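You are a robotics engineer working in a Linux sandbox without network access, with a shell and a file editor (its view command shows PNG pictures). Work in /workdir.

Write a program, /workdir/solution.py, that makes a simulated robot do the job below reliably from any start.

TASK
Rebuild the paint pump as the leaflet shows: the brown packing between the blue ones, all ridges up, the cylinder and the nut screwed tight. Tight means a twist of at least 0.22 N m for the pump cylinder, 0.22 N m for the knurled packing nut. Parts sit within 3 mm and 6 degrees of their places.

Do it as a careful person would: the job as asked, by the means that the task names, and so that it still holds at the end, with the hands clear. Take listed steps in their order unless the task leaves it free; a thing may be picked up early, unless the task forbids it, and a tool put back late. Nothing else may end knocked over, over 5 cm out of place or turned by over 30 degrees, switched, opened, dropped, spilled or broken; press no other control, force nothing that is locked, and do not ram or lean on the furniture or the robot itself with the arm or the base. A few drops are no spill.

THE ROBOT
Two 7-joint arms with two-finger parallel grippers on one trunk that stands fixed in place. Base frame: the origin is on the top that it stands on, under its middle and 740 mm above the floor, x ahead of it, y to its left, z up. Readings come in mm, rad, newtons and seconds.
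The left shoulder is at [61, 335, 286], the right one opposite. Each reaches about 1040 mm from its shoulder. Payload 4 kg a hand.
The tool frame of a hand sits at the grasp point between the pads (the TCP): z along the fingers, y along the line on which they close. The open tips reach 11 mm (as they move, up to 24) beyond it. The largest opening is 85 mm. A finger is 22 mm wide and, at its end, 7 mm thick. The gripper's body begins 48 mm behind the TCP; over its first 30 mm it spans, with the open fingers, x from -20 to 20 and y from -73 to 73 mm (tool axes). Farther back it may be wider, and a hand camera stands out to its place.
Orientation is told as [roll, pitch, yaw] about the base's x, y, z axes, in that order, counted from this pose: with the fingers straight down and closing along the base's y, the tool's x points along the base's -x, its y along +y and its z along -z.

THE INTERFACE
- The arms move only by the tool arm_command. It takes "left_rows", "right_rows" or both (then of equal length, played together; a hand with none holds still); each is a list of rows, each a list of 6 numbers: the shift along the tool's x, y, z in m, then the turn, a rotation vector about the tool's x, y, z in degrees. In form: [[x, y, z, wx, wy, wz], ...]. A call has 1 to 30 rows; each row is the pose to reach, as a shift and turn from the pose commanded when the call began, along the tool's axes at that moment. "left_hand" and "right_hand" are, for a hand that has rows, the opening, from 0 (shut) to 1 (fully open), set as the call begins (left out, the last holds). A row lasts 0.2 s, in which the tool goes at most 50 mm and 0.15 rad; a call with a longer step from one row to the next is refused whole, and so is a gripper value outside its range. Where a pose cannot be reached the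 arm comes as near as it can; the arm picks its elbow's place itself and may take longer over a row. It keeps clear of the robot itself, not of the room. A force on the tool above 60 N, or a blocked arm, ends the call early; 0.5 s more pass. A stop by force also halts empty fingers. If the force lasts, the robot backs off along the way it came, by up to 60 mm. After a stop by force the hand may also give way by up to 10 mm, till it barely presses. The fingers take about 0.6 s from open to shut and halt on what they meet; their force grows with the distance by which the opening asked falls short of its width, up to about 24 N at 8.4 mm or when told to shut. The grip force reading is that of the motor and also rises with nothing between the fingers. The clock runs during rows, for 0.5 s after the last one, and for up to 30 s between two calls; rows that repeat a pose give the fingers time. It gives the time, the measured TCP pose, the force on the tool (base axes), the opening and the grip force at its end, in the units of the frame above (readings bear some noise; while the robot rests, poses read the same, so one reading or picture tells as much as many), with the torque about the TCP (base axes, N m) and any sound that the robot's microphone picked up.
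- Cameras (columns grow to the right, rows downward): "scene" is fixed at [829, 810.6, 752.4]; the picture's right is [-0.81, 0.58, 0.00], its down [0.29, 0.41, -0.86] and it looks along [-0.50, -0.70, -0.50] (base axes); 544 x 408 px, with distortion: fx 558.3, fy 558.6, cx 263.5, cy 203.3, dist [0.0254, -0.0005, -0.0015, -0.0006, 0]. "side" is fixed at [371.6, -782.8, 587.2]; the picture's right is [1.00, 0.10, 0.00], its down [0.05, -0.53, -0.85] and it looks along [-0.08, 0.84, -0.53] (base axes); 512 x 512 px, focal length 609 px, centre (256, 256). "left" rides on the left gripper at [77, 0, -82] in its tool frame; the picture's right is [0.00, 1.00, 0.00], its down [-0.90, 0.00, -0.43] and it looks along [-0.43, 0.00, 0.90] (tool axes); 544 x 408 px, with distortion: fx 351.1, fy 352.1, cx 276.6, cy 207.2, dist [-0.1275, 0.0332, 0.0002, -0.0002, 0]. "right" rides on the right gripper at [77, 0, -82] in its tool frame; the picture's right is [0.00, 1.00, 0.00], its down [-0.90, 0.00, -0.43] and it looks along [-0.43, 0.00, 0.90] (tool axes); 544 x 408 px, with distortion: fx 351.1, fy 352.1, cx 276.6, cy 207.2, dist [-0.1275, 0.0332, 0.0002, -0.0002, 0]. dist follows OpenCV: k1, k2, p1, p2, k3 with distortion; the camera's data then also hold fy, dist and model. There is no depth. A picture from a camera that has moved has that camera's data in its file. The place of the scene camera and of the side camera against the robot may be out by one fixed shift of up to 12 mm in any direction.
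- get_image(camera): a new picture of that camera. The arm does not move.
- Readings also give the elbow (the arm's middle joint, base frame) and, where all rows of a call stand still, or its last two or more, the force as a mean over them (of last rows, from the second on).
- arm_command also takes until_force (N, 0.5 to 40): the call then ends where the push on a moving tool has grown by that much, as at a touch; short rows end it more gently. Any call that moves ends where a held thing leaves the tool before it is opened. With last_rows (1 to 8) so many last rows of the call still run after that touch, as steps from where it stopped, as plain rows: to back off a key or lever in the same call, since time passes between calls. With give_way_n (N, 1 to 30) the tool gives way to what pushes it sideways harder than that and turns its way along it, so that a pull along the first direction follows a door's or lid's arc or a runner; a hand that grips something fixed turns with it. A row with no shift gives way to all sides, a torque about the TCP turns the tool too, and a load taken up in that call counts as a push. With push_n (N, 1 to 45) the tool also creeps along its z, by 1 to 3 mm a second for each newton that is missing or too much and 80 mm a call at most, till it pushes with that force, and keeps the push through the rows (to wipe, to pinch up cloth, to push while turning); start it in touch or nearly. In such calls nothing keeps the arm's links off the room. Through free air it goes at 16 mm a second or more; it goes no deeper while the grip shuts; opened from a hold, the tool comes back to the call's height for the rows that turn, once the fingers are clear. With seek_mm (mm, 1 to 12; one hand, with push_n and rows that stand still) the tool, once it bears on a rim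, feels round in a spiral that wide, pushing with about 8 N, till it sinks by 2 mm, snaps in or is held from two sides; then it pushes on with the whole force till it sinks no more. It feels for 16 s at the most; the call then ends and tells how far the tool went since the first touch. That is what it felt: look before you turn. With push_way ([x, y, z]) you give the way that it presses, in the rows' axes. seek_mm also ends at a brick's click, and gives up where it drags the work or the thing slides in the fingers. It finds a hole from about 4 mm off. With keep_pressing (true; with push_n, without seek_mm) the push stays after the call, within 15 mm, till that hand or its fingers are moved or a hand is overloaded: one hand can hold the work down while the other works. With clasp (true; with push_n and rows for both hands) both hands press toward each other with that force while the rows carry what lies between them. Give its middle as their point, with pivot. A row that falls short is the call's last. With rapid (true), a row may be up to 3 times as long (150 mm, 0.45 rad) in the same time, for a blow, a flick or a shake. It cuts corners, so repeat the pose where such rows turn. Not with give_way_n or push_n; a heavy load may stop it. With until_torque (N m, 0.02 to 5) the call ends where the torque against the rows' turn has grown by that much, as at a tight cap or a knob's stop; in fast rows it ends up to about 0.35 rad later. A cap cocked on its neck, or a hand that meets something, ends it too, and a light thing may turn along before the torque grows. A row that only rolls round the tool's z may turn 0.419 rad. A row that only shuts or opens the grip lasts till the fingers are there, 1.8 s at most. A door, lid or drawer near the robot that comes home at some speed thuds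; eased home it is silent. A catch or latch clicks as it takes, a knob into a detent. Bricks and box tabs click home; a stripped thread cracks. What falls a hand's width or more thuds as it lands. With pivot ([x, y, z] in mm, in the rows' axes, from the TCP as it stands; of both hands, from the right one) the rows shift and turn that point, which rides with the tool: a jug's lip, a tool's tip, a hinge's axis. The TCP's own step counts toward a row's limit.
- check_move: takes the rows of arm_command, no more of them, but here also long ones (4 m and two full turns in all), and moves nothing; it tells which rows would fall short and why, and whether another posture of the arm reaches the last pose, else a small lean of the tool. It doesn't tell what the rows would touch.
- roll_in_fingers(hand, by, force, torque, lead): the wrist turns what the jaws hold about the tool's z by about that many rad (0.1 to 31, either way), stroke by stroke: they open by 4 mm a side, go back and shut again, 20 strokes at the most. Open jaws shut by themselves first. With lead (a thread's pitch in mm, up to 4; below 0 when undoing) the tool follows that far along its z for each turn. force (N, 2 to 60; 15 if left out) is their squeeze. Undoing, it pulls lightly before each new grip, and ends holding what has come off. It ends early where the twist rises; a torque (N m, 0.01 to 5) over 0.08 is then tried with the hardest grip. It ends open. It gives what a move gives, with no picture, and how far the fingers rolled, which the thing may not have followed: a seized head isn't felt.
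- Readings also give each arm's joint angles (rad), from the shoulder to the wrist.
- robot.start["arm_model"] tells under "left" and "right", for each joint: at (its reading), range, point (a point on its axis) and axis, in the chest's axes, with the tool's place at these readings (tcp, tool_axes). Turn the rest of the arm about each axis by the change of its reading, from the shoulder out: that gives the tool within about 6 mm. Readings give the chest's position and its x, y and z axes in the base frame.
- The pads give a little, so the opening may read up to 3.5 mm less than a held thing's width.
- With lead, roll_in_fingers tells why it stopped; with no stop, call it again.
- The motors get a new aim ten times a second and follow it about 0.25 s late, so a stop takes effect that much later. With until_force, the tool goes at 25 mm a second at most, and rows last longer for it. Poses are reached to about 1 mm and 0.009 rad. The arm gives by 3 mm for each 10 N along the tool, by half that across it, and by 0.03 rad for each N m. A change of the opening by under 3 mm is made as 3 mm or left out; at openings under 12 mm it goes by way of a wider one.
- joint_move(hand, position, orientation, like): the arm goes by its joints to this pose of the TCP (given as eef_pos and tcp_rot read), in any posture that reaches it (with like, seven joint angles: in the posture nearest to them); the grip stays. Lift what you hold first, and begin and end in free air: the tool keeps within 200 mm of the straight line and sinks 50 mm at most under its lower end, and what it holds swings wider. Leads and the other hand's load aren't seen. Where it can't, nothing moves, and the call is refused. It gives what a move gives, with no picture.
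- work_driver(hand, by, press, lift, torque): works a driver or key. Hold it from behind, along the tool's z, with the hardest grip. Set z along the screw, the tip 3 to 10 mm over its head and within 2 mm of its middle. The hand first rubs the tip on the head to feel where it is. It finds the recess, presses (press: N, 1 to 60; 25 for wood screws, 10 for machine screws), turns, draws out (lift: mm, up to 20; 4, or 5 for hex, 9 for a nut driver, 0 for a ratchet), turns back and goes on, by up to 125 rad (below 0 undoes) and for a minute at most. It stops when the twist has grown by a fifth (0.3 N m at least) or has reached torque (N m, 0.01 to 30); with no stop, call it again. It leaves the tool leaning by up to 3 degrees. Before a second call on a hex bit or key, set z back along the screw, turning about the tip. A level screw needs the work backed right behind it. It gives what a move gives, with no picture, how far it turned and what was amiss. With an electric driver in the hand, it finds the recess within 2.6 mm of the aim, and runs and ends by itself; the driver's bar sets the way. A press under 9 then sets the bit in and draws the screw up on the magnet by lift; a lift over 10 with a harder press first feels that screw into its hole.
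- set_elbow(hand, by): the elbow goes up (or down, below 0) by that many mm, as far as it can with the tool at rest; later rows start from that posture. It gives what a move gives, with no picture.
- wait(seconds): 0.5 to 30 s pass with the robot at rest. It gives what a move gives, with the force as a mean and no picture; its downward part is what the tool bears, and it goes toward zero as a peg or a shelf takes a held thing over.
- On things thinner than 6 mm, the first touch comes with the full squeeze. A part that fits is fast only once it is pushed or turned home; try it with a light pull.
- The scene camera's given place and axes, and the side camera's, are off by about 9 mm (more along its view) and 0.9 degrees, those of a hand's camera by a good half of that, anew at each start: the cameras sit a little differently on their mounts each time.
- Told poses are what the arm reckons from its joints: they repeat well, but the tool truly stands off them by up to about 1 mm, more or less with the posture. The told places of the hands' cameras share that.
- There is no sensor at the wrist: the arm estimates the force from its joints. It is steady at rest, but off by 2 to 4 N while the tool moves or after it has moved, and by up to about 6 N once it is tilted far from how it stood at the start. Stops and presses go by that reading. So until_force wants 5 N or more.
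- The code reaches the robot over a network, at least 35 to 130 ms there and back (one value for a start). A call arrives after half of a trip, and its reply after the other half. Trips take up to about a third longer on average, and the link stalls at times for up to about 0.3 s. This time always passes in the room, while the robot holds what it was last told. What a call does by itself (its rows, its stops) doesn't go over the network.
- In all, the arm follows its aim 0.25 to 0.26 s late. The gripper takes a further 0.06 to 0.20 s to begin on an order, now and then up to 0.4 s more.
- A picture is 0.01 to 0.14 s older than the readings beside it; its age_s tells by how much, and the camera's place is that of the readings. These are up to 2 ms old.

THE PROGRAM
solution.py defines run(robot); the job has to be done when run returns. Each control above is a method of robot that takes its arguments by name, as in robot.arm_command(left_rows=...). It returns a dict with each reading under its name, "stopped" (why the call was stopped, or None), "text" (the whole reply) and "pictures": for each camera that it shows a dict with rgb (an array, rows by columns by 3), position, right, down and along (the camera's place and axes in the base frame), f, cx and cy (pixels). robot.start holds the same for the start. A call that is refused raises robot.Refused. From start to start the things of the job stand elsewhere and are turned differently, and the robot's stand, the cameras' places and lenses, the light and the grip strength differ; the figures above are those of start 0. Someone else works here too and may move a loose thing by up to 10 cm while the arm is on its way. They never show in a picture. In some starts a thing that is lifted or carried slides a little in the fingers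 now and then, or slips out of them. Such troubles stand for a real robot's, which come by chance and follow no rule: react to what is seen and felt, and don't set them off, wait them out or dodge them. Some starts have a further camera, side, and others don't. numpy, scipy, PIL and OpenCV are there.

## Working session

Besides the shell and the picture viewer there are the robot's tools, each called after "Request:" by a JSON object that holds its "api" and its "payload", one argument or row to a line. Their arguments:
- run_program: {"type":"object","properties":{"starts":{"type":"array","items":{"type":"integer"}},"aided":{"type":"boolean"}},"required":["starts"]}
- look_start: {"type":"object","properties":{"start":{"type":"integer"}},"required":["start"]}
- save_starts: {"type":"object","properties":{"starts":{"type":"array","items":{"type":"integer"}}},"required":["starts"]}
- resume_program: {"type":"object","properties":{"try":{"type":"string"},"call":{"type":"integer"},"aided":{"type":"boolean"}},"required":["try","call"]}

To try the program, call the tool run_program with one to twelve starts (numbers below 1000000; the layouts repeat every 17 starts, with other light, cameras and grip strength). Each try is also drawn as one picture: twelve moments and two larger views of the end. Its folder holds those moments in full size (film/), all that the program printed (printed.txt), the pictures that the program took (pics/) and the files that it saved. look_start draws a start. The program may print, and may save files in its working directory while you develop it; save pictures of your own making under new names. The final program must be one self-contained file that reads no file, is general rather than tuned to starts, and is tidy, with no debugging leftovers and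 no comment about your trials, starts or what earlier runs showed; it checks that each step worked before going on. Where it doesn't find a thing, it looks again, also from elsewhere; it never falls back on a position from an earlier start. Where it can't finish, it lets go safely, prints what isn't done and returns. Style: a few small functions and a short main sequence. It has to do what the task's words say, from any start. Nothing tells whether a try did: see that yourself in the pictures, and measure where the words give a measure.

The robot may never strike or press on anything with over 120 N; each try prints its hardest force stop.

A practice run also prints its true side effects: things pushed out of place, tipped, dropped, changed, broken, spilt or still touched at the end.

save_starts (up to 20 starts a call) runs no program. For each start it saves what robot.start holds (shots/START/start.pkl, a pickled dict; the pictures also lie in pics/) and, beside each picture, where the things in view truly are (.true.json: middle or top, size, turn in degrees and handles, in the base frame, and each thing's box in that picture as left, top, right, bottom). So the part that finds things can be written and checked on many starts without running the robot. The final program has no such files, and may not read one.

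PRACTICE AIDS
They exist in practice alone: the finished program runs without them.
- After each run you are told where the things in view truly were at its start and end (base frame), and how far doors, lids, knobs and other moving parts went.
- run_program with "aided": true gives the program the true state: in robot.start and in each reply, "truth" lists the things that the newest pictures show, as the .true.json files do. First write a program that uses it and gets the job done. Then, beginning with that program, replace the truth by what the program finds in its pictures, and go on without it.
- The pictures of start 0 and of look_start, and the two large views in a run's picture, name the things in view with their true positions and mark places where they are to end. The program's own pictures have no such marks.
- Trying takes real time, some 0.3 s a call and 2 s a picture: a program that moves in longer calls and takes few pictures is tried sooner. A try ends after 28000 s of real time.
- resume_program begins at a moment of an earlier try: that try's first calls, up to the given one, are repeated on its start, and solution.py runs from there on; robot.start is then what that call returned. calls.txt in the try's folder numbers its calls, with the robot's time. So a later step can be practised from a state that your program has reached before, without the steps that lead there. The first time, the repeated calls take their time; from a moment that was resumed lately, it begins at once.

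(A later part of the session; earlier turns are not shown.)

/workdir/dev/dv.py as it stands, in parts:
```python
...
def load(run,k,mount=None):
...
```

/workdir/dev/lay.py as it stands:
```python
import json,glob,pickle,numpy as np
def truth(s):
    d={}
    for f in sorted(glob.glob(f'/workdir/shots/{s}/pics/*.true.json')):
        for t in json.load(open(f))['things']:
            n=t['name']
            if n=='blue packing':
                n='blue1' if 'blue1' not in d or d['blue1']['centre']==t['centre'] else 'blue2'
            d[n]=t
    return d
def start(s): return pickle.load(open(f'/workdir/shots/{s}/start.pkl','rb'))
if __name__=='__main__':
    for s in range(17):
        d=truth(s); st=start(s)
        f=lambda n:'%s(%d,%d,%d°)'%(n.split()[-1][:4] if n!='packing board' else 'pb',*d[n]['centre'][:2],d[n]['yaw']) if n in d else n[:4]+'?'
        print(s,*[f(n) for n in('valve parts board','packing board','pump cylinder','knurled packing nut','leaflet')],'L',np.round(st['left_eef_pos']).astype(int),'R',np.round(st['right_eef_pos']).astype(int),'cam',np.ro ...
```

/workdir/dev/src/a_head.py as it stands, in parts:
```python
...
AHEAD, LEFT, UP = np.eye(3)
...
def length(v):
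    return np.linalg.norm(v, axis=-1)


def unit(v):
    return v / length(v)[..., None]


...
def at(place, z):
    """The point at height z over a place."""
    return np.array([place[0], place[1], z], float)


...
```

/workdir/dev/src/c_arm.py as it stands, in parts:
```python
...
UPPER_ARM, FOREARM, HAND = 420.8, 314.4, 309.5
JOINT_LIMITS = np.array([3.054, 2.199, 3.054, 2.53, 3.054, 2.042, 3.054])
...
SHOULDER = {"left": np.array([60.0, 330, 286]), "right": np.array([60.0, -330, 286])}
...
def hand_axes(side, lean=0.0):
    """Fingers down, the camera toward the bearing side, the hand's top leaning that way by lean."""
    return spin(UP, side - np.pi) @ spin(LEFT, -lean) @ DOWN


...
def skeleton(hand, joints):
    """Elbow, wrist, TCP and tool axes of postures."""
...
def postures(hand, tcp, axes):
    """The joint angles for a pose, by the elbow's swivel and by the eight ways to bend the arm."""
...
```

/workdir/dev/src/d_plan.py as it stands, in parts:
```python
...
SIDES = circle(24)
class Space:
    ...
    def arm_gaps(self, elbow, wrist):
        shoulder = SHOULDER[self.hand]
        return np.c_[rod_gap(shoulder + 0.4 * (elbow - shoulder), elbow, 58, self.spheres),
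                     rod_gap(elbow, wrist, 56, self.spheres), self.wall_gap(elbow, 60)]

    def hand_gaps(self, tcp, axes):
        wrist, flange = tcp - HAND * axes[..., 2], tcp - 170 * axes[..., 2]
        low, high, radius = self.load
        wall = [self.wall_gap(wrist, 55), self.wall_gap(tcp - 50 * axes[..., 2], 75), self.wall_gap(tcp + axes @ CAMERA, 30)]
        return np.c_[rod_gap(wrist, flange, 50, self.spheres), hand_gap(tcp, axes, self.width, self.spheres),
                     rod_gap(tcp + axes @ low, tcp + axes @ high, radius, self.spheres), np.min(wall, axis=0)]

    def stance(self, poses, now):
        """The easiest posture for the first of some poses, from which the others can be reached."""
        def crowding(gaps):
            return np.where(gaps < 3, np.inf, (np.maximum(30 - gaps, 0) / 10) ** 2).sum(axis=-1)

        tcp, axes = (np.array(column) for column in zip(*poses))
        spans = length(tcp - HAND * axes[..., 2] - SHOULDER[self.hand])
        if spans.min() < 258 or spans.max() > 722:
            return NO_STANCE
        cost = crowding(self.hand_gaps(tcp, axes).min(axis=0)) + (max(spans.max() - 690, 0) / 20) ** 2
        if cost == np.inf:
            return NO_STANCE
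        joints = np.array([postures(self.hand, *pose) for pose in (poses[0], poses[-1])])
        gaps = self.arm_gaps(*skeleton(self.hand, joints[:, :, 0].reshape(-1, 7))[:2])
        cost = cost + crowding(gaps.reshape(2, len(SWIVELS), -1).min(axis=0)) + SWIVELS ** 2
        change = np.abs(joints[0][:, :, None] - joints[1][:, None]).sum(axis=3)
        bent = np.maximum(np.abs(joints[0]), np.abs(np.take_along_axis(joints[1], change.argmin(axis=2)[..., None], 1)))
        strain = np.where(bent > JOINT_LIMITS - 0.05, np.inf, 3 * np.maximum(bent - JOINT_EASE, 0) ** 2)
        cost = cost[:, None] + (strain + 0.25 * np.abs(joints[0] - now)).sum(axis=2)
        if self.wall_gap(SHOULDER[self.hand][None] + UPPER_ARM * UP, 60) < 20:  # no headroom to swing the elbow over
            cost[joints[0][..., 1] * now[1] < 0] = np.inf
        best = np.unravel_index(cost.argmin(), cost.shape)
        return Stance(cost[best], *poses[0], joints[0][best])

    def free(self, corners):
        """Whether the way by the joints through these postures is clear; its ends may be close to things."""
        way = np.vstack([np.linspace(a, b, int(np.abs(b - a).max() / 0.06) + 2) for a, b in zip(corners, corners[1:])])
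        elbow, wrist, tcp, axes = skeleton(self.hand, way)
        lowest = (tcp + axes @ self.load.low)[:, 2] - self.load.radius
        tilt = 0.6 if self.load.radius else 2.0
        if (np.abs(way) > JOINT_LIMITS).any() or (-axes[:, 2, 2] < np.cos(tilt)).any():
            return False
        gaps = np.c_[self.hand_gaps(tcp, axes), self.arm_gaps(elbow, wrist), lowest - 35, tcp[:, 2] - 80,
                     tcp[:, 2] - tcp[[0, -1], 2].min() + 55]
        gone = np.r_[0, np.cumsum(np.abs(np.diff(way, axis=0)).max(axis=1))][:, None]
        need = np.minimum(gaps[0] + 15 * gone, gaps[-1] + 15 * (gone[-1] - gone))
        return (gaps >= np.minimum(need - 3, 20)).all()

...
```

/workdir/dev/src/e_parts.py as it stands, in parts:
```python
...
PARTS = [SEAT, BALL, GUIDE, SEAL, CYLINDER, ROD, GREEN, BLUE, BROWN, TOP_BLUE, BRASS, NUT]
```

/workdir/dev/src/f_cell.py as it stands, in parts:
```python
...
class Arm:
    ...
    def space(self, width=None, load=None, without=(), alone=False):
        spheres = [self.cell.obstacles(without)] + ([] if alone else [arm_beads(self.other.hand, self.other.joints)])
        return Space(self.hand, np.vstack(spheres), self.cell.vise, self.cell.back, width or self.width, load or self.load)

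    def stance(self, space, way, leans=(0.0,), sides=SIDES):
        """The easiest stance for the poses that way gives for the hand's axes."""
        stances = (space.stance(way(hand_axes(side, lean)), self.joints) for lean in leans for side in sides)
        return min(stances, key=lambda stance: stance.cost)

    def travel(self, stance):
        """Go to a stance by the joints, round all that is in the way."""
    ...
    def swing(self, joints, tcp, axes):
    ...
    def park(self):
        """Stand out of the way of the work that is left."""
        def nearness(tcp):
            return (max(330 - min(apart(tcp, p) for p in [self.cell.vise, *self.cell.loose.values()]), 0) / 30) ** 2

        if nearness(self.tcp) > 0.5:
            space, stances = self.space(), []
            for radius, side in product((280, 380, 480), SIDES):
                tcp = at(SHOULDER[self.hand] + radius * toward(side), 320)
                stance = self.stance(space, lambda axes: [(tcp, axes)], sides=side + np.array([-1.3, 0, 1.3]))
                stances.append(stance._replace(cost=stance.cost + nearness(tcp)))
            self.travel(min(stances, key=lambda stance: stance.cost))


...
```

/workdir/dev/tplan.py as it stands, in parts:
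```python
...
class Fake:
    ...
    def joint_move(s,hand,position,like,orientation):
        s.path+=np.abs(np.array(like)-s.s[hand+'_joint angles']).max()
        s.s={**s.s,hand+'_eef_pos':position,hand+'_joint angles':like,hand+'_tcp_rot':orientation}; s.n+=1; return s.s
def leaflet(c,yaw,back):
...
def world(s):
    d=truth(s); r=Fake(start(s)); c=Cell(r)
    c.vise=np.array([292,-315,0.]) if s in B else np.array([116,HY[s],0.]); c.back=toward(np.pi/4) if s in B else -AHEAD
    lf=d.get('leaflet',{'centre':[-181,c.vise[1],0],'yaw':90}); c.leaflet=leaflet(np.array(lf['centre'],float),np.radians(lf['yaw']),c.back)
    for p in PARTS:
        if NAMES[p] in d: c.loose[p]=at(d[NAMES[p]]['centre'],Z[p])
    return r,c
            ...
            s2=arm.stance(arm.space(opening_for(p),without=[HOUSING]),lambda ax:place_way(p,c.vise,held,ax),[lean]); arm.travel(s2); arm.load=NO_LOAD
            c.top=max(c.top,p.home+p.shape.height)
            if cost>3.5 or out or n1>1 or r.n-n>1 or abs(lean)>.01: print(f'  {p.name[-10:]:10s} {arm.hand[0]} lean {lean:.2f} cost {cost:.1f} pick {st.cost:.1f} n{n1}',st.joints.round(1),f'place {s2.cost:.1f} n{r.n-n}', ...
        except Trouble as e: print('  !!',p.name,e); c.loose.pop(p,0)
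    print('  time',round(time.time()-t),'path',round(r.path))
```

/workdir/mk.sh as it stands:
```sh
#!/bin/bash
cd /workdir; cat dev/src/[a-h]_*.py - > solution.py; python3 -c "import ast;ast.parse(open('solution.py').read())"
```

```bash
cd /workdir && python3 - <<'E'
import sys; sys.path.insert(0,'/workdir/dev')
from lay import *
for s in range(17):
    st=start(s); print(s,np.round(st['left_joint angles'],1),np.round(st['right_joint angles'],1),np.round(st['left_tcp_rot'],1),np.round(st['right_tcp_rot'],1))
print([(j['range']) for j in st['arm_model']['left']['joints']] if 'joints' in st['arm_model']['left'] else st['arm_model']['left'].keys())
E
python3 - <<'E'
p='/workdir/dev/src/d_plan.py'; s=open(p).read()
i=s.index("    def free(self")
s=s[:i]+'''    def free(self, start, end):
        """Whether the way by the joints from one posture to another is clear; its ends may be close to things."""
        share = np.linspace(0, 1, int(np.abs(end - start).max() / 0.05) + 3)[:, None]
        elbow, wrist, tcp, axes = skeleton(self.hand, start + share * (end - start))
        stray = length(np.cross(tcp - tcp[0], unit(tcp[-1] - tcp[0] + 1e-6)))
        if stray.max() > 170 or axes[:, 2, 2].max() > -np.cos(0.6 if self.load.radius else 1.2):
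            return False
        height = np.minimum(tcp[:, 2] - 80, (tcp + axes @ self.load.low)[:, 2] - self.load.radius - 35)
        gaps = np.c_[self.hand_gaps(tcp, axes), self.arm_gaps(elbow, wrist), height, tcp[:, 2] - tcp[[0, -1], 2].min() + 55]
        need = np.minimum(gaps[0] + 15 * share, gaps[-1] + 15 * (1 - share))
        return (gaps >= np.minimum(need - 4, 20)).all()

    def stops(self, ends, n=150):
        """Roomy postures with the fingers down, scattered between and over the ends of a way."""
        chance, found = np.random.default_rng(0), []
        for spread in np.linspace(20, 250, 4 * n):
            tcp = ends[0] + chance.random() * (ends[1] - ends[0]) + chance.normal(0, spread, 3) + spread * UP / 2
            axes = hand_axes(chance.uniform(-np.pi, np.pi))
            if 150 < tcp[2] < 380 and 280 < length(tcp - HAND * axes[:, 2] - SHOULDER[self.hand]) < 715:
                found += [q for q in chance.choice(postures(self.hand, tcp, axes))[chance.permutation(8)[:3]]]
        joints = np.array(found)
        elbow, wrist, tcp, axes = skeleton(self.hand, joints)
        gaps = np.c_[self.hand_gaps(tcp, axes), self.arm_gaps(elbow, wrist)]
        return joints[(gaps > 25).all(axis=1) & (np.abs(joints) < JOINT_LIMITS - 0.1).all(axis=1)]

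    def routes(self, start, goal):
        """Clear ways from one posture to another, the shortest first."""
        if self.free(start, goal):
            yield [goal]
        nodes = np.vstack([start, goal, self.stops(skeleton(self.hand, np.array([start, goal]))[2])])
        change = np.abs(nodes[:, None] - nodes)
        costs = 0.5 + change.max(axis=2) + 0.3 * change.sum(axis=2)
        costs[0, 1] = np.inf
        reached, before = np.full(len(nodes), np.inf), {}
        reached[0], offers = 0, np.full_like(costs, np.inf)
        offers[0, 1:] = costs[0, 1:] + costs[1:, 1]
        for _ in range(4000):
            a, b = np.unravel_index(offers.argmin(), offers.shape)
            if offers[a, b] == np.inf:
                return
            offers[a, b] = np.inf
            if not self.free(nodes[a], nodes[b]):
                continue
            before[b] = before.get(a, []) + [nodes[b]]
            if b == 1:
                yield before[b]
            else:
                reached[b], offers[:, b] = reached[a] + costs[a, b], np.inf
                offers[b] = np.where(reached == np.inf, reached[b] + costs[b] + 1.5 * costs[:, 1] * (np.arange(len(nodes)) != 1), np.inf)
'''
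s=s.replace("""    def stance(self, poses, now):
        \"\"\"The easiest posture for the first of some poses, from which the others can be reached.\"\"\"""","""    def stance(self, poses, now, afresh=False):
        \"\"\"The easiest posture for the first of some poses, from which the others can be reached.
        The arm stays bent the way it is now, unless it is to be arranged afresh.\"\"\"""")
s=s.replace("""        cost = cost[:, None] + (strain + 0.25 * np.abs(joints[0] - now)).sum(axis=2)
""","""        cost = cost[:, None] + strain.sum(axis=2) + 0.25 * np.abs(joints[0] - now).sum(axis=2)
        if afresh:
            cost += 5 * np.abs(joints[0][..., [2, 4]]).sum(axis=2)
        else:
            cost[(joints[0] * now < 0)[..., [3, 5]].any(axis=2) | (np.abs(joints[0] - now)[..., [0, 2, 4]] > 3).any(axis=2)] = np.inf
""")
open(p,'w').write(s)
p='/workdir/dev/src/f_cell.py'; s=open(p).read()
s=s.replace("""    def stance(self, space, way, leans=(0.0,), sides=SIDES):""","""    def stance(self, space, way, leans=(0.0,), sides=SIDES, afresh=False):""").replace("hand_axes(side, lean)), self.joints)","hand_axes(side, lean)), self.joints, afresh)")
open(p,'w').write(s)
p='/workdir/dev/tplan.py'; s=open(p).read()
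s=s.replace("    for p in PARTS:\n        if p not in c.loose: continue","""    for arm in (c.arms['right'],c.arms['left']):
        arm.other.park() if arm.hand=='left' else 0; n=r.n
        st=arm.stance(arm.space(),lambda ax:[(at(c.vise,200),ax)],(0,-.2,.2),afresh=True); r.log=[]; arm.travel(st); print('  first',arm.hand,round(st.cost,1),*[np.round(q,1) for q in r.log],round(time.time()-t))
    for p in PARTS:
        if p not in c.loose: continue""").replace("s.n+=1; return","s.n+=1; s.log.append(like); return").replace("s.n=0;","s.n=0; s.log=[];")
open(p,'w').write(s)
E
./mk.sh </dev/null; timeout 500 python3 dev/tplan.py 4 5
```

```text
0 [ 0.2  0.4 -0.5  1.5  0.2  1.3  2.4] [-0.8  0.6 -1.5  1.6  0.6  1.5  2.4] [0. 0. 0.] [ 0. -0. -0.]
1 [-0.7  0.5 -1.5  1.7  0.5  1.4  2.3] [ 0.1  0.4 -0.6  1.5  0.2  1.3  2.4] [0. 0. 0.] [0. 0. 0.]
2 [-0.1  0.3 -0.7  1.6  0.2  1.3  2.5] [-0.4  0.6 -1.1  1.4  0.5  1.5  2.4] [0. 0. 0.] [ 0. -0.  0.]
3 [-1.8 -0.5 -1.5  2.  -0.5  1.2 -2.7] [-0.4  0.2  0.3  1.4 -0.1  1.5 -2.4] [ 0. -0.  0.] [0. 0. 0.]
4 [-1.8 -0.7 -1.3  1.9 -0.6  1.5 -2.5] [ 0.1  0.4  0.7  1.6 -0.2  1.2 -2.5] [-0.  0.  0.] [0. 0. 0.]
5 [-1.8 -0.4 -1.7  2.   2.7 -1.2  0.3] [-0.1  0.4  0.7  1.4 -0.2  1.5 -2.4] [ 0. -0. -0.] [-0. -0.  0.]
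6 [ 0.7  0.2  1.   1.6 -0.1  1.5 -2.8] [ 0.6  0.3 -0.2  1.5  0.   1.4  2.4] [0. 0. 0.] [0. 0. 0.]
7 [-1.8 -0.6 -1.4  2.  -0.6  1.3 -2.6] [ 0.2  0.4  0.9  1.5 -0.3  1.4 -2.5] [-0. -0.  0.] [ 0. -0.  0.]
8 [ 0.5  0.2 -0.3  1.5  0.1  1.4  2.4] [ 0.6  0.5  1.1  1.6 -0.4  1.3 -2.6] [ 0.  0. -0.] [ 0. -0.  0.]
9 [-1.9 -0.9 -1.   1.8 -0.8  1.8 -2.2] [ 0.5  0.3  1.1  1.7 -0.3  1.3 -2.5] [0. 0. 0.] [0. 0. 0.]
10 [ 0.6  0.4 -0.1  1.1  0.   1.6  2.5] [ 2.  -0.6  1.2  1.8  0.5  1.6  2.3] [0. 0. 0.] [0. 0. 0.]
11 [-1.8 -0.5 -1.5  2.  -0.5  1.2 -2.7] [-0.4  0.   0.1  1.7 -0.   1.5 -2.6] [ 0. -0. -0.] [0. 0. 0.]
12 [ 0.5  0.4 -0.1  1.1  0.1  1.6  2.5] [-0.7  0.6 -1.4  1.6  0.6  1.5  2.4] [0. 0. 0.] [0. 0. 0.]
13 [-0.   0.4  0.7  1.5 -0.2  1.4 -2.4] [ 0.8  0.4 -0.   1.3  0.   1.5  2.3] [0. 0. 0.] [0. 0. 0.]
14 [ 2.3 -0.7  1.4  1.8  0.6  1.5  2.1] [-0.3  0.5 -0.9  1.5  0.4  1.4  2.5] [ 0. -0.  0.] [0. 0. 0.]
15 [ 0.6  0.5 -0.2  0.9  0.1  1.7  2.4] [ 0.5  0.5  1.1  1.4 -0.5  1.5 -2.6] [0. 0. 0.] [ 0. -0.  0.]
16 [ 0.3  0.6 -0.5  1.1  0.3  1.5  2.5] [ 0.7  0.5  1.4  1.7 -0.5  1.4 -2.3] [0. 0. 0.] [0. 0. 0.]
dict_keys(['at', 'range', 'point', 'axis', 'slides', 'tcp', 'tool_axes'])
start 4 []
  first right 0.9 [ 0.1 -0.  -0.   2.3 -0.   0.9 -1.6] 0
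  first left 2.7 [-1.5 -0.7 -1.7  1.5 -0.7  1.6 -2.4] [-1.6 -0.8 -2.2  1.1 -0.6  1.5  0.3] [-2.3 -0.9 -1.  -0.6 -2.3  1.8  1.4] [-2.4 -0.9 -1.1 -1.  -2.3  1.6  0.2] [-1.4 -0.4  1.2 -2.  -0.4 -1.  -0.7] [-1.9 -0.8  0.  -0.9 -0.  -1.2  0.1] 4
  valve seat l lean -0.00 cost 1.7 pick 0.2 n1 [-1.7 -0.7  0.  -1.4  0.  -1.1  0.2] place 0.6 n1 [-1.9 -1.1  0.  -0.6  0.  -1.4  0.1]  park [ -12. -600.  320.] n0
  valve ball l lean -0.00 cost 1.5 pick 1.2 n2 [-1.6 -0.6  0.  -1.5  0.  -1.   0.8] place 0.8 n2 [-1.9 -1.1  0.  -0.6  0.  -1.4  0.9] 
  ball guide l lean -0.12 cost 3.6 pick 1.2 n2 [-1.7 -0.6 -0.4 -1.5  0.2 -1.2 -0. ] place 1.1 n3 [-1.9 -1.1 -0.3 -0.7  0.3 -1.4  1.7] 
  !! pump cylinder the left arm finds no clear way
  !! piston rod the left arm finds no clear way
  reen gland r lean -0.00 cost 2.5 pick 0.9 n1 [-0.6  0.4 -0.   1.8 -0.   0.9 -0.7] place 0.5 n1 [ 0.1 -0.1 -0.   2.2 -0.   1.1 -0.6]  park [399.  -9. 320.] n1
  time 28 path 31
start 5 []
  first right 1.0 [ 0.1 -0.  -0.   2.3 -0.   0.9 -1.6] 0
  first left 2.1 [-0.5 -0.3 -1.4  2.1  2.8 -1.1  0.8] [-1.8 -0.8 -2.6  0.5  2.7 -1.8 -0.2] [-2.4 -1.  -1.1 -0.9  0.8 -1.6  0.6] [-1.9 -0.8  0.  -0.9 -0.  -1.2  0.1] 2
  valve seat l lean -0.00 cost 1.8 pick 0.4 n1 [-1.7 -0.7  0.  -1.4  0.  -1.1  0.7] place 0.7 n1 [-1.9 -1.1  0.  -0.6  0.  -1.4  0.6]  park [ -12. -600.  320.] n0
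  ball guide l lean -0.00 cost 5.1 pick 4.7 n2 [-2.4 -0.7 -1.2 -1.9  0.7 -1.1  1.7] place 1.5 n1 [-2.  -1.1 -0.2 -0.6  0.2 -1.5  1.6] 
  !! piston rod the left arm finds no clear way
  !! green gland the left arm finds no clear way
  !! lower blue packing the left arm finds no clear way
  !! brown packing the left arm finds no clear way
  !! upper blue packing the left arm finds no clear way
  !! brass gland the left arm finds no clear way
  !! packing nut the left arm finds no clear way
  time 105 path 18
```

```bash
cd /workdir && python3 - <<'E'
p='/workdir/dev/src/f_cell.py'; s=open(p).read()
s=s.replace("""            self.travel(min(stances, key=lambda stance: stance.cost))
""","""                if stance.cost < np.inf and not space.free(self.joints, stance.joints):
                    stances[-1] = stance._replace(cost=stances[-1].cost + 15)
            self.travel(min(stances, key=lambda stance: stance.cost))
""")
open(p,'w').write(s)
p='/workdir/dev/tplan.py'; s=open(p).read()
s=s.replace("            c.top=max(c.top,p.home+p.shape.height)\n","            c.top=max(c.top,p.home+p.shape.height)\n            s3=arm.space().stance([(s2.tcp+40*UP,s2.axes)],arm.joints)\n            if s3.cost<np.inf: arm.swing(s3.joints,s3.tcp,s3.axes); r.n-=1\n")
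s=s.replace("if cost>3.5 or out or n1>1 or r.n-n>1 or abs(lean)>.01:","if cost>4.5 or out or n1>2 or r.n-n>2 or abs(lean)>.01:").replace("*[np.round(q,1) for q in r.log]","len(r.log),np.round(r.log[-1],1)")
open(p,'w').write(s)
E
./mk.sh </dev/null; (python3 dev/tplan.py 3 4 5 7 9 11 0 1 > /tmp/a.txt &) ; timeout 500 python3 dev/tplan.py 2 6 8 10 12 13 14 15 16 ; sleep 5; cat /tmp/a.txt
```

```text
start 2 []
  first right 1.5 1 [ 1.4  0.  -0.   2.2 -0.   0.9  1.5] 0
  first left 1.0 1 [1.4 0.4 0.  1.8 0.  1.  1.4] 1
  valve seat l lean -0.00 cost 1.8 pick 0.3 n1 [1.1 0.7 0.  1.4 0.  1.1 1.5] place 0.7 n1 [1.4 0.5 0.  1.9 0.  0.7 0.1]  park [ 476. -570.  320.] n1
  reen gland r lean -0.00 cost 2.7 pick 0.8 n2 [ 1.3  0.8 -0.   1.1 -0.   1.2  1.1] place 0.6 n1 [ 1.4 -0.  -0.   2.1 -0.   1.1  1. ]  park [524. 454. 320.] n1
  acking nut r lean 0.12 cost 3.4 pick 1.4 n1 [ 1.6  0.5 -0.   1.7 -0.   1.  -0. ] place 0.3 n2 [ 1.3  0.   0.   2.  -0.   1.2 -0. ] 
  time 6 path 31
start 6 []
  first right 0.7 1 [ 1.4  0.3 -0.   1.9 -0.   0.9  1.5] 0
  first left 1.1 1 [ 1.4  0.1  0.   2.1  0.   0.9 -1.4] 1
  valve seat l lean -0.00 cost 2.7 pick 0.4 n1 [ 1.1  0.6  0.   1.5  0.   1.  -1.1] place 1.6 n1 [ 1.4  0.3  0.   2.2  0.   0.6 -1.4]  park [ 524. -454.  320.] n0
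  ball guide l lean 0.12 cost 4.1 pick 1.7 n2 [ 1.2  1.   0.   0.8 -0.1  1.5 -0.9] place 1.2 n2 [ 1.3  0.3  0.   2.2 -0.2  0.7 -1.1] 
  reen gland r lean -0.00 cost 3.5 pick 1.8 n2 [ 1.3  1.1 -0.   0.6 -0.   1.5  0.8] place 0.7 n2 [ 1.4  0.2 -0.   1.8 -0.   1.1  0.9]  park [524. 454. 320.] n1
  time 7 path 32
start 8 []
  first right 1.2 1 [ 1.4  0.1 -0.   2.2 -0.   0.9 -1.6] 0
  first left 0.8 1 [1.4 0.3 0.  1.8 0.  1.  1.4] 1
  valve seat l lean -0.00 cost 1.9 pick 0.4 n1 [1.2 0.7 0.  1.3 0.  1.1 1.4] place 0.8 n1 [ 1.4  0.5  0.   1.9  0.   0.7 -0.1]  park [ 399. -669.  320.] n1
  ball guide l lean -0.12 cost 5.5 pick 3.3 n2 [ 1.2  1.1  0.   0.4 -0.1  1.5  1.4] place 1.4 n1 [ 1.   0.5 -0.5  1.9  0.1  0.8  1.6] 
  piston rod l lean -0.12 cost 3.8 pick 1.8 n1 [ 1.4  0.8  0.   0.8 -0.   1.4  0.2] place 0.5 n1 [ 1.4  0.1  0.   1.7 -0.   1.1  0.2] 
  reen gland r lean -0.00 cost 3.1 pick 1.2 n2 [ 1.3  0.9 -0.   1.   0.   1.3 -0.2] place 0.6 n1 [ 1.4 -0.  -0.   2.1 -0.   1.1 -0.3]  park [524. 454. 320.] n1
  acking nut r lean 0.36 cost 6.9 pick 0.9 n1 [ 1.4  0.7 -0.   1.5 -0.1  1.3 -0.3] place 0.3 n2 [ 1.3  0.3 -0.   1.8 -0.1  1.4 -0.2] 
  time 6 path 32
start 10 []
  first right 1.2 1 [ 1.4  0.1 -0.   2.2 -0.   0.9  1.5] 0
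  first left 0.9 1 [1.4 0.3 0.  1.8 0.  1.  1.4] 1
  valve seat l lean -0.00 cost 2.0 pick 0.4 n1 [1.3 0.8 0.  1.2 0.  1.2 1.1] place 0.7 n1 [ 1.4  0.5  0.   1.9  0.   0.7 -0.1]  park [ 399. -669.  320.] n1
  ball guide l lean -0.24 cost 6.2 pick 1.8 n1 [ 1.2  1.1  0.   0.6 -0.2  1.4  1.2] place 1.3 n1 [ 0.7  0.6 -0.8  1.9  0.2  0.9  1.6] 
  piston rod l lean -0.12 cost 3.2 pick 1.2 n2 [ 1.4  0.9  0.   0.6 -0.   1.5  0.2] place 0.6 n2 [ 1.4  0.1  0.   1.7 -0.   1.1  0.2] 
  reen gland l lean 0.12 cost 2.7 pick 0.7 n1 [0.7 0.2 0.  2.3 0.  0.8 0.3] place 0.5 n1 [1.5 0.4 0.  1.6 0.  1.3 0.4] 
  ue packing l lean 0.12 cost 2.4 pick 0.4 n1 [ 1.1  0.2 -0.   2.3 -0.   0.8 -0. ] place 0.4 n2 [ 1.4  0.4  0.   1.6 -0.   1.3 -0.1] 
  rass gland r lean -0.00 cost 2.7 pick 0.7 n2 [ 1.4  0.7 -0.   1.4 -0.   1.   1.2] place 0.3 n1 [ 1.4 -0.   0.   2.1 -0.   1.1  1.3]  park [476.  90. 320.] n1
  acking nut r lean 0.36 cost 12.5 pick 6.4 n1 [ 1.4  0.7 -0.   1.6 -0.1  1.3 -0.3] place 0.3 n2 [ 1.3  0.3 -0.   1.8 -0.1  1.4 -0.2] 
  time 9 path 34
start 12 []
  first right 1.7 2 [ 1.4  0.2 -0.   2.  -0.   0.9  1.2] 1
  first left 1.0 1 [1.4 0.2 0.  2.  0.  0.9 1.2] 2
  valve seat l lean -0.00 cost 3.4 pick 0.5 n1 [ 1.3  0.7 -0.   1.3  0.   1.1  1.4] place 2.2 n1 [ 1.4  0.4  0.   2.1  0.   0.6 -1.4]  park [ 476. -570.  320.] n1
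  ball guide l lean 0.12 cost 4.6 pick 2.2 n1 [ 1.2  1.1  0.   0.6 -0.1  1.5 -1.8] place 1.3 n1 [ 1.3  0.4  0.   2.1 -0.2  0.7 -1.2] 
  piston rod l lean 0.24 cost 6.4 pick 2.3 n1 [ 1.3  0.8  0.   0.7 -0.2  1.5 -1.8] place 0.6 n1 [ 1.2  0.1  0.   1.8 -0.2  1.3 -1.4] 
  reen gland r lean -0.00 cost 2.6 pick 0.7 n2 [ 1.3  0.7 -0.   1.3 -0.   1.1  1.4] place 0.5 n1 [ 1.4  0.1 -0.   1.9 -0.   1.1  1.2]  park [389. 520. 320.] n1
  acking nut r lean -0.00 cost 7.9 pick 7.8 n1 [ 1.6  0.5 -0.   1.8 -0.   0.9  0. ] place 0.2 n2 [ 1.4  0.1 -0.   1.9 -0.   1.1 -0.1] 
  time 9 path 34
start 13 []
  first right 0.7 1 [ 1.4  0.3 -0.   1.9 -0.   1.   1.5] 0
  first left 1.2 1 [ 1.4  0.1  0.   2.1  0.   0.9 -1.6] 1
  valve seat l lean -0.00 cost 2.7 pick 1.0 n1 [1.2 0.4 0.  1.8 0.  0.9 0.3] place 1.3 n1 [ 1.4  0.3  0.   2.3  0.   0.6 -1.6]  park [ 389. -520.  320.] n0
  ball guide l lean 0.12 cost 3.5 pick 1.3 n1 [ 1.1  0.7  0.   1.3 -0.1  1.2 -1.3] place 0.6 n1 [ 1.3  0.3  0.   2.2 -0.2  0.6 -1.4] 
  !! green gland the right arm finds no clear way
  ue packing r lean -0.00 cost 1.4 pick 0.8 n3 [ 1.3  0.7 -0.   1.3 -0.   1.1  1.1] place 0.3 n2 [ 1.4  0.2 -0.   1.8 -0.   1.1  0.9] 
  !! brown packing the right arm finds no clear way
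  !! brass gland the right arm finds no clear way
  acking nut r lean 0.12 cost 4.8 pick 2.8 n1 [ 1.2  0.7 -0.7  1.5  0.6  1.1  1.8] place 0.7 n2 [ 1.   0.3 -0.7  1.8  0.3  1.2  0.9] 
  time 34 path 31
start 14 []
  first right 1.4 1 [ 1.4  0.2 -0.   2.  -0.   0.9  1.2] 0
  first left 1.4 1 [1.4 0.2 0.  2.  0.  0.9 1.2] 1
  valve seat l lean -0.00 cost 3.2 pick 0.3 n1 [1.2 0.6 0.  1.5 0.  1.  1.2] place 2.1 n1 [ 1.4  0.4  0.   2.1  0.   0.6 -1.4]  park [ 476. -570.  320.] n1
  ball guide l lean 0.12 cost 4.1 pick 1.6 n1 [ 1.1  0.9  0.   0.8 -0.1  1.4 -1.6] place 1.2 n1 [ 1.3  0.4  0.   2.1 -0.2  0.7 -1.2] 
  reen gland r lean -0.00 cost 2.7 pick 0.9 n2 [ 1.3  0.9 -0.   0.9 -0.   1.3  1.3] place 0.6 n2 [ 1.4  0.1 -0.   1.9 -0.   1.1  1.2]  park [524. 454. 320.] n1
  time 8 path 35
start 15 []
  first right 1.3 2 [ 1.4  0.1 -0.   2.2 -0.   0.9 -1.6] 1
  first left 1.0 1 [1.4 0.3 0.  1.8 0.  1.  1.4] 2
  valve seat l lean -0.00 cost 2.0 pick 0.5 n1 [1.3 0.8 0.  1.1 0.  1.2 1.4] place 0.8 n1 [ 1.4  0.5  0.   1.9  0.   0.7 -0.1]  park [-210. -402.  320.] n0
  ball guide r lean 0.24 cost 7.4 pick 1.5 n2 [-1.   0.3 -0.8  2.2  0.1  1.  -0.4] place 0.8 n1 [ 0.6  0.3 -0.6  2.3 -0.   0.7 -1.2]  park [524. 454. 320.] n1
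  black seal l lean -0.00 cost 3.9 pick 2.1 n2 [ 1.4  0.8  0.   1.1  0.   1.2 -0.8] place 0.5 n1 [ 1.4  0.5  0.   1.9  0.   0.7 -0.9]  park [ 524. -206.  320.] n1
  piston rod l lean -0.12 cost 5.0 pick 2.9 n2 [ 1.4  0.9  0.   0.5 -0.1  1.6  0.5] place 0.6 n2 [ 1.4  0.1  0.   1.7 -0.1  1.2  0.5] 
  rass gland r lean -0.00 cost 2.1 pick 0.4 n1 [ 1.3  0.7 -0.   1.4 -0.   1.1 -1.3] place 0.4 n1 [ 1.4 -0.   0.   2.1 -0.   1.1 -1.4]  park [540. 330. 320.] n1
  time 10 path 39
start 16 []
  first right 1.2 1 [ 1.4  0.  -0.   2.2 -0.   0.9 -1.6] 0
  first left 1.1 1 [1.4 0.4 0.  1.8 0.  1.  1.4] 1
  valve seat l lean -0.00 cost 2.0 pick 0.5 n1 [1.3 0.8 0.  1.1 0.  1.2 1.6] place 0.9 n1 [1.4 0.5 0.  1.9 0.  0.7 0.1]  park [ 300. -746.  320.] n1
  ball guide r lean 0.12 cost 5.7 pick 1.6 n1 [-0.4  0.1 -0.   2.3 -0.1  0.8 -0.4] place 0.7 n1 [ 1.4  0.3 -0.   2.2  0.1  0.7  0.4]  park [540. 330. 320.] n1
  black seal l lean 0.12 cost 6.0 pick 2.4 n2 [ 1.3  1.   0.   0.7 -0.1  1.5 -0.8] place 0.6 n2 [ 1.4  0.5  0.   1.8 -0.1  0.9 -0.8]  park [476. -90. 320.] n1
  piston rod l lean -0.24 cost 4.9 pick 0.7 n2 [ 1.3  0.9 -0.3  0.7  0.2  1.3  0.1] place 0.7 n3 [ 1.4  0.1 -0.   1.8 -0.   1.   0.2] 
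  reen gland r lean -0.00 cost 2.3 pick 0.6 n1 [ 1.3  0.8 -0.   1.2 -0.   1.1 -0.3] place 0.5 n1 [ 1.4 -0.  -0.   2.1 -0.   1.1 -0.3]  park [427. 428. 320.] n1
  time 8 path 44
start 3 []
  first right 0.9 1 [ 0.1 -0.  -0.   2.3 -0.   0.9 -1.6] 0Traceback (most recent call last):
  File "/workdir/dev/tplan.py", line 31, in <module>
    st=arm.stance(arm.space(),lambda ax:[(at(c.vise,200),ax)],(0,-.2,.2),afresh=True); r.log=[]; arm.travel(st); print('  first',arm.hand,round(st.cost,1),len(r.log),np.round(r.log[-1],1),round(time.time()-t))
                                                                                                 ~~~~~~~~~~^^^^
  File "/workdir/solution.py", line 554, in travel
    raise Trouble(f"the {self.hand} arm finds no clear way")
solution.Trouble: the left arm finds no clear way
```

```bash
cd /workdir && python3 - <<'E'
p='/workdir/dev/src/d_plan.py'; s=open(p).read()
s=s.replace("""        need = np.minimum(gaps[0] + 15 * share, gaps[-1] + 15 * (1 - share))
        return (gaps >= np.minimum(need - 4, 20)).all()
""","""        return (gaps > (1 - share) * np.minimum(gaps[0], 25) + share * np.minimum(gaps[-1], 25) - 7).all()
""").replace("(gaps > 25).all(axis=1)","(gaps > 18).all(axis=1)")
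open(p,'w').write(s)
E
./mk.sh </dev/null; cat > /tmp/t.py <<'E'
import sys; sys.path.insert(0,'/workdir/dev')
from tplan import *
for s in B:
    r,c=world(s); L=c.arms['left']; sp=L.space(); t0=time.time()
    st=L.stance(sp,lambda ax:[(at(c.vise,200),ax)],(0,-.2,.2),afresh=True)
    e,w,t,a=skeleton('left',L.joints[None]); print(s,np.c_[sp.hand_gaps(t,a),sp.arm_gaps(e,w),t].round(),L.tcp)
    nodes=sp.stops(np.array([t[0],st.tcp])); print(len(nodes),sum(sp.free(L.joints,q) for q in nodes),sum(sp.free(st.joints,q) for q in nodes))
    rt=next(sp.routes(L.joints,st.joints),None); print(None if rt is None else np.c_[np.array(rt).round(1),skeleton('left',np.array(rt))[2].round()],time.time()-t0)
E
python3 /tmp/t.py; python3 dev/tplan.py 13
```

```text
3 [[126.  11.  90. -56.  58. 149.  72. 372. 271. 250.]] [364.  257.7 244.2]
301 0 42
None 3.25900936126709
4 [[250.  60. 263. -52.  58. 123. 130. 369. 269. 274.]] [363.  257.5 267. ]
312 13 29
None 6.05139422416687
5 [[181.  60. 173. -58.  58. 169.  48. 374. 272. 249.]] [363.9 257.9 244.7]
301 6 34
[[  -0.5   -0.3   -1.4    2.1    2.8   -1.1    0.8  161.    84.   235. ]
 [  -2.    -0.9   -2.9    0.8    2.9   -1.5    1.3  358.  -227.   239. ]
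 [  -2.4   -1.    -1.1   -0.9    0.8   -1.6    0.6  341.  -220.   220. ]
 [  -1.9   -0.8    0.    -0.9   -0.    -1.2    0.1  292.  -315.   200. ]] 2.446197271347046
7 [[242.  60. 265. -55.  58. 130. 109. 371. 270. 252.]] [363.8 257.4 244.3]
318 10 42
None 4.89078950881958
9 [[234.  60. 201. -48.  58. 159. 192. 366. 266. 301.]] [363.7 257.6 292.1]
318 4 34
None 6.229760646820068
11 [[179.  60. 169. -57.  58. 149.  72. 373. 272. 250.]] [364.1 257.6 244.4]
314 3 40
None 6.382766008377075
start 13 []
  first right 0.7 1 [ 1.4  0.3 -0.   1.9 -0.   1.   1.5] 0
  first left 1.2 1 [ 1.4  0.1  0.   2.1  0.   0.9 -1.6] 1
  valve seat l lean -0.00 cost 2.7 pick 1.0 n1 [1.2 0.4 0.  1.8 0.  0.9 0.3] place 1.3 n1 [ 1.4  0.3  0.   2.3  0.   0.6 -1.6]  park [ 389. -520.  320.] n0
  ball guide l lean 0.12 cost 3.5 pick 1.3 n1 [ 1.1  0.7  0.   1.3 -0.1  1.2 -1.3] place 0.6 n1 [ 1.3  0.3  0.   2.2 -0.2  0.6 -1.4] 
  !! green gland the right arm finds no clear way
  ue packing r lean -0.00 cost 1.4 pick 0.8 n3 [ 1.3  0.7 -0.   1.3 -0.   1.1  1.1] place 0.3 n2 [ 1.4  0.2 -0.   1.8 -0.   1.1  0.9] 
  wn packing r lean -0.00 cost 0.7 pick 0.6 n4 [ 1.2  1.  -0.   0.8 -0.   1.4  1.4] place 0.6 n2 [ 1.4  0.2 -0.   1.8 -0.   1.1  1.5] 
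  !! brass gland the right arm finds no clear way
  acking nut r lean 0.12 cost 4.8 pick 2.8 n1 [ 1.2  0.7 -0.7  1.5  0.6  1.1  1.8] place 0.7 n1 [ 1.   0.3 -0.7  1.8  0.3  1.2  0.9] 
  time 28 path 35
```

```bash
cd /workdir && python3 - <<'E'
p='/workdir/dev/src/d_plan.py'; s=open(p).read()
s=s.replace("""    def stance(self, poses, now, afresh=False):
        \"\"\"The easiest posture for the first of some poses, from which the others can be reached.
        The arm stays bent the way it is now, unless it is to be arranged afresh.\"\"\"""","""    def stance(self, poses, now):
        \"\"\"The easiest posture for the first of some poses, from which the others can be reached.\"\"\"""")
s=s.replace("""        if afresh:
            cost += 5 * np.abs(joints[0][..., [2, 4]]).sum(axis=2)
        else:
            cost[(joints[0] * now < 0)[..., [3, 5]].any(axis=2) | (np.abs(joints[0] - now)[..., [0, 2, 4]] > 3).any(axis=2)] = np.inf
""","""        cost[(joints[0] * now < 0)[..., [3, 5]].any(axis=2) | (np.abs(joints[0] - now)[..., [0, 2, 4]] > 3).any(axis=2)] = np.inf
""")
i=s.index("    def stops(self")
s=s[:i]+'''    def routes(self, start, goal):
        """Clear ways from one posture to another, as lists of postures; the shortest come first."""
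        if self.free(start, goal):
            yield [goal]
        chance, n = np.random.default_rng(0), 2500
        share = np.clip(chance.uniform(-0.3, 1.3, (n, 1)), 0, 1)
        stops = start + share * (goal - start) + chance.normal(0, 1, (n, 7)) * chance.uniform(0.05, 0.5, (n, 1))
        stops[:, 6] += chance.normal(0, 0.5, n)
        stops = stops[(np.abs(stops) < JOINT_LIMITS - 0.1).all(axis=1) & (np.abs(stops[:, [3, 5]]) > 0.45).all(axis=1)]
        stops = stops[skeleton(self.hand, stops)[3][:, 2, 2] < -np.cos(0.45)]
        gaps = self.gaps(np.vstack([start, goal, stops]))
        nodes = np.vstack([start, goal, stops[(gaps[2:] > np.minimum(gaps[:2].min(axis=0) + 15, 25)).all(axis=1)]])
        change = np.abs(nodes[:, None] - nodes)
        costs = (0.5 + change.max(axis=2) + 0.3 * change.sum(axis=2)) * (1 - np.eye(len(nodes)))
        ways, spent, offers = {0: []}, np.zeros(len(nodes)), np.full_like(costs, np.inf)
        offers[0, 2:] = costs[0, 2:] + 2 * costs[2:, 1]
        for _ in range(3000):
            a, b = np.unravel_index(offers.argmin(), offers.shape)
            if offers[a, b] == np.inf:
                return
            offers[a, b] = np.inf
            if not self.free(nodes[a], nodes[b]):
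                continue
            if b == 1:
                yield ways[a] + [goal]
            else:
                ways[b], spent[b] = ways[a] + [nodes[b]], spent[a] + costs[a, b]
                offers[b] = spent[b] + costs[b] + 2 * costs[:, 1]
                offers[:, list(ways)] = np.inf
'''
i=s.index("    def free(self"); j=s.index("    def routes(")
s=s[:i]+'''    def gaps(self, joints):
        """How far each piece of the arm stays from things on its way, and the hand from the boards."""
        elbow, wrist, tcp, axes = skeleton(self.hand, joints)
        height = np.minimum(tcp[:, 2] - 70, (tcp + axes @ self.load.low)[:, 2] - self.load.radius - 35)
        return np.c_[self.hand_gaps(tcp, axes), self.arm_gaps(elbow, wrist), height]

    def free(self, start, end):
        """Whether the way by the joints from one posture to another is clear; its ends may be close to things."""
        share = np.linspace(0, 1, int(np.abs(end - start).max() / 0.05) + 3)[:, None]
        way = start + share * (end - start)
        _, _, tcp, axes = skeleton(self.hand, way)
        stray = length(np.cross(tcp - tcp[0], unit(tcp[-1] - tcp[0] + 1e-6)))
        if stray.max() > 170 or tcp[:, 2].min() < tcp[[0, -1], 2].min() - 35 or axes[:, 2, 2].max() > -np.cos(0.65):
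            return False
        gaps = self.gaps(way)
        return (gaps > (1 - share) * np.minimum(gaps[0], 25) + share * np.minimum(gaps[-1], 25) - 7).all()

'''+s[j:]
open(p,'w').write(s)
p='/workdir/dev/src/f_cell.py'; s=open(p).read()
s=s.replace(", afresh=False","").replace(", afresh)",")")
open(p,'w').write(s)
E
sed -i 's/,afresh=True//' dev/tplan.py /tmp/t.py; sed -i 's/SWIVELS = .*/SWIVELS = np.linspace(-0.9, 0.9, 13)/' dev/src/c_arm.py; ./mk.sh </dev/null; (python3 dev/tplan.py 3 4 5 13 > /tmp/a.txt 2>&1 &) ; timeout 500 python3 dev/tplan.py 7 9 11 10 ; sleep 15; cat /tmp/a.txt
```

```text
start 7 []
  first right 1.0 1 [ 0.1 -0.  -0.   2.3 -0.   0.9 -1.6] 0
  first left 1.6 2 [-1.6 -1.  -2.5  0.7 -0.4  1.4 -0.8] 2
  valve seat l lean -0.00 cost 5.1 pick 3.3 n1 [-1.6 -0.7 -2.9  1.3 -0.2  1.1 -0.8] place 1.2 n1 [-1.8 -1.1 -2.7  0.6 -0.4  1.4 -0.8]  park [ -80. -572.  320.] n0
  valve ball l lean 0.12 cost 4.4 pick 1.8 n1 [-1.5 -0.7 -2.9  1.4 -0.2  1.2 -0.5] place 1.2 n1 [-1.8 -1.1 -2.6  0.7 -0.6  1.4 -1.5] 
  !! ball guide the left arm finds no clear way
  p cylinder r lean -0.00 cost 2.6 pick 0.8 n2 [ 0.5  0.1  0.   2.  -0.   1.  -1.6] place 0.3 n1 [ 0.1 -0.  -0.   2.3 -0.   0.9 -1.4]  park [329.  61. 320.] n1
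  time 62 path 24
start 9 []
  first right 0.8 1 [ 0.9  0.1  1.1  2.2 -0.3  1.  -0.6] 0
  first left 1.5 2 [-1.8 -1.  -2.5  0.7 -0.8  1.5 -1.7] 4
  valve seat l lean -0.00 cost 3.1 pick 1.3 n1 [-1.6 -0.7 -2.7  1.4 -0.3  1.1 -1.6] place 1.1 n1 [-1.8 -1.1 -2.7  0.6 -0.4  1.4 -1.6]  park [ -12. -600.  320.] n0
  ball guide l lean -0.00 cost 4.8 pick 4.0 n1 [-1.4 -0.5 -2.8  1.8 -0.2  0.9 -1.1] place 1.6 n1 [-1.8 -1.1 -2.7  0.6 -0.4  1.5 -1.1] 
  p cylinder r lean -0.00 cost 2.5 pick 0.7 n2 [ 1.1  0.2  0.7  1.9 -0.1  1.  -1.1] place 0.6 n1 [ 1.7  0.1  1.7  2.3 -0.1  0.9 -1.2]  park [329.  61. 320.] n1
  time 9 path 29
start 11 []
  first right 0.8 1 [ 0.1 -0.  -0.   2.3 -0.   0.9 -1.6] 0
  first left 1.6 2 [-1.6 -1.  -2.5  0.7 -0.4  1.4 -0.8] 3
  valve seat l lean 0.24 cost 7.6 pick 2.0 n1 [-1.5 -0.7 -2.7  1.5 -0.6  1.  -1.7] place 0.9 n1 [-1.8 -1.  -2.6  0.9 -0.7  1.3 -1.6]  park [ -12. -600.  320.] n0
  !! ball guide the left arm finds no clear way
  p cylinder r lean -0.00 cost 2.7 pick 0.9 n2 [ 0.7  0.1  0.   2.  -0.   1.  -1.5] place 0.3 n1 [ 0.1 -0.  -0.   2.3 -0.   0.9 -1.4]  park [302. 190. 320.] n1
  time 70 path 24
start 10 []
  first right 1.0 1 [ 2.4  0.1  1.1  2.2 -0.1  0.9  1.4] 0
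  first left 0.8 1 [ 1.   0.4 -0.4  1.8 -0.1  1.   1.6] 1
  valve seat l lean -0.00 cost 2.3 pick 0.6 n1 [ 1.2  0.8 -0.2  1.2  0.2  1.2  1.5] place 0.9 n1 [ 1.2  0.5 -0.3  1.9  0.2  0.7 -0.3]  park [ 399. -669.  320.] n1
  ball guide l lean -0.24 cost 6.3 pick 1.8 n1 [ 1.1  1.1 -0.3  0.6  0.1  1.4  1.1] place 1.1 n1 [ 0.8  0.6 -0.6  1.9  0.1  0.8  1.7] 
  piston rod l lean -0.12 cost 3.5 pick 1.3 n1 [ 1.3  0.9 -0.2  0.6  0.1  1.5  0.1] place 0.7 n2 [ 1.4  0.1 -0.   1.7 -0.   1.1  0.2] 
  reen gland l lean 0.12 cost 2.7 pick 0.7 n1 [ 0.7  0.2 -0.   2.3  0.   0.8  0.3] place 0.5 n1 [ 1.5  0.4 -0.   1.6  0.   1.3  0.4] 
  ue packing l lean 0.12 cost 2.4 pick 0.4 n1 [ 1.1  0.2 -0.   2.3 -0.   0.8 -0. ] place 0.4 n2 [ 1.4  0.4 -0.   1.6 -0.   1.3 -0.1] 
  rass gland r lean -0.00 cost 3.5 pick 1.3 n2 [ 1.4  0.7 -0.   1.4 -0.   1.   1.2] place 0.3 n1 [ 1.4 -0.  -0.   2.1 -0.   1.1  1.3]  park [476.  90. 320.] n1
  acking nut r lean 0.36 cost 12.5 pick 6.4 n1 [ 1.4  0.7 -0.   1.6 -0.1  1.3 -0.3] place 0.3 n2 [ 1.3  0.3  0.   1.8 -0.1  1.4 -0.2] 
  time 10 path 32
```

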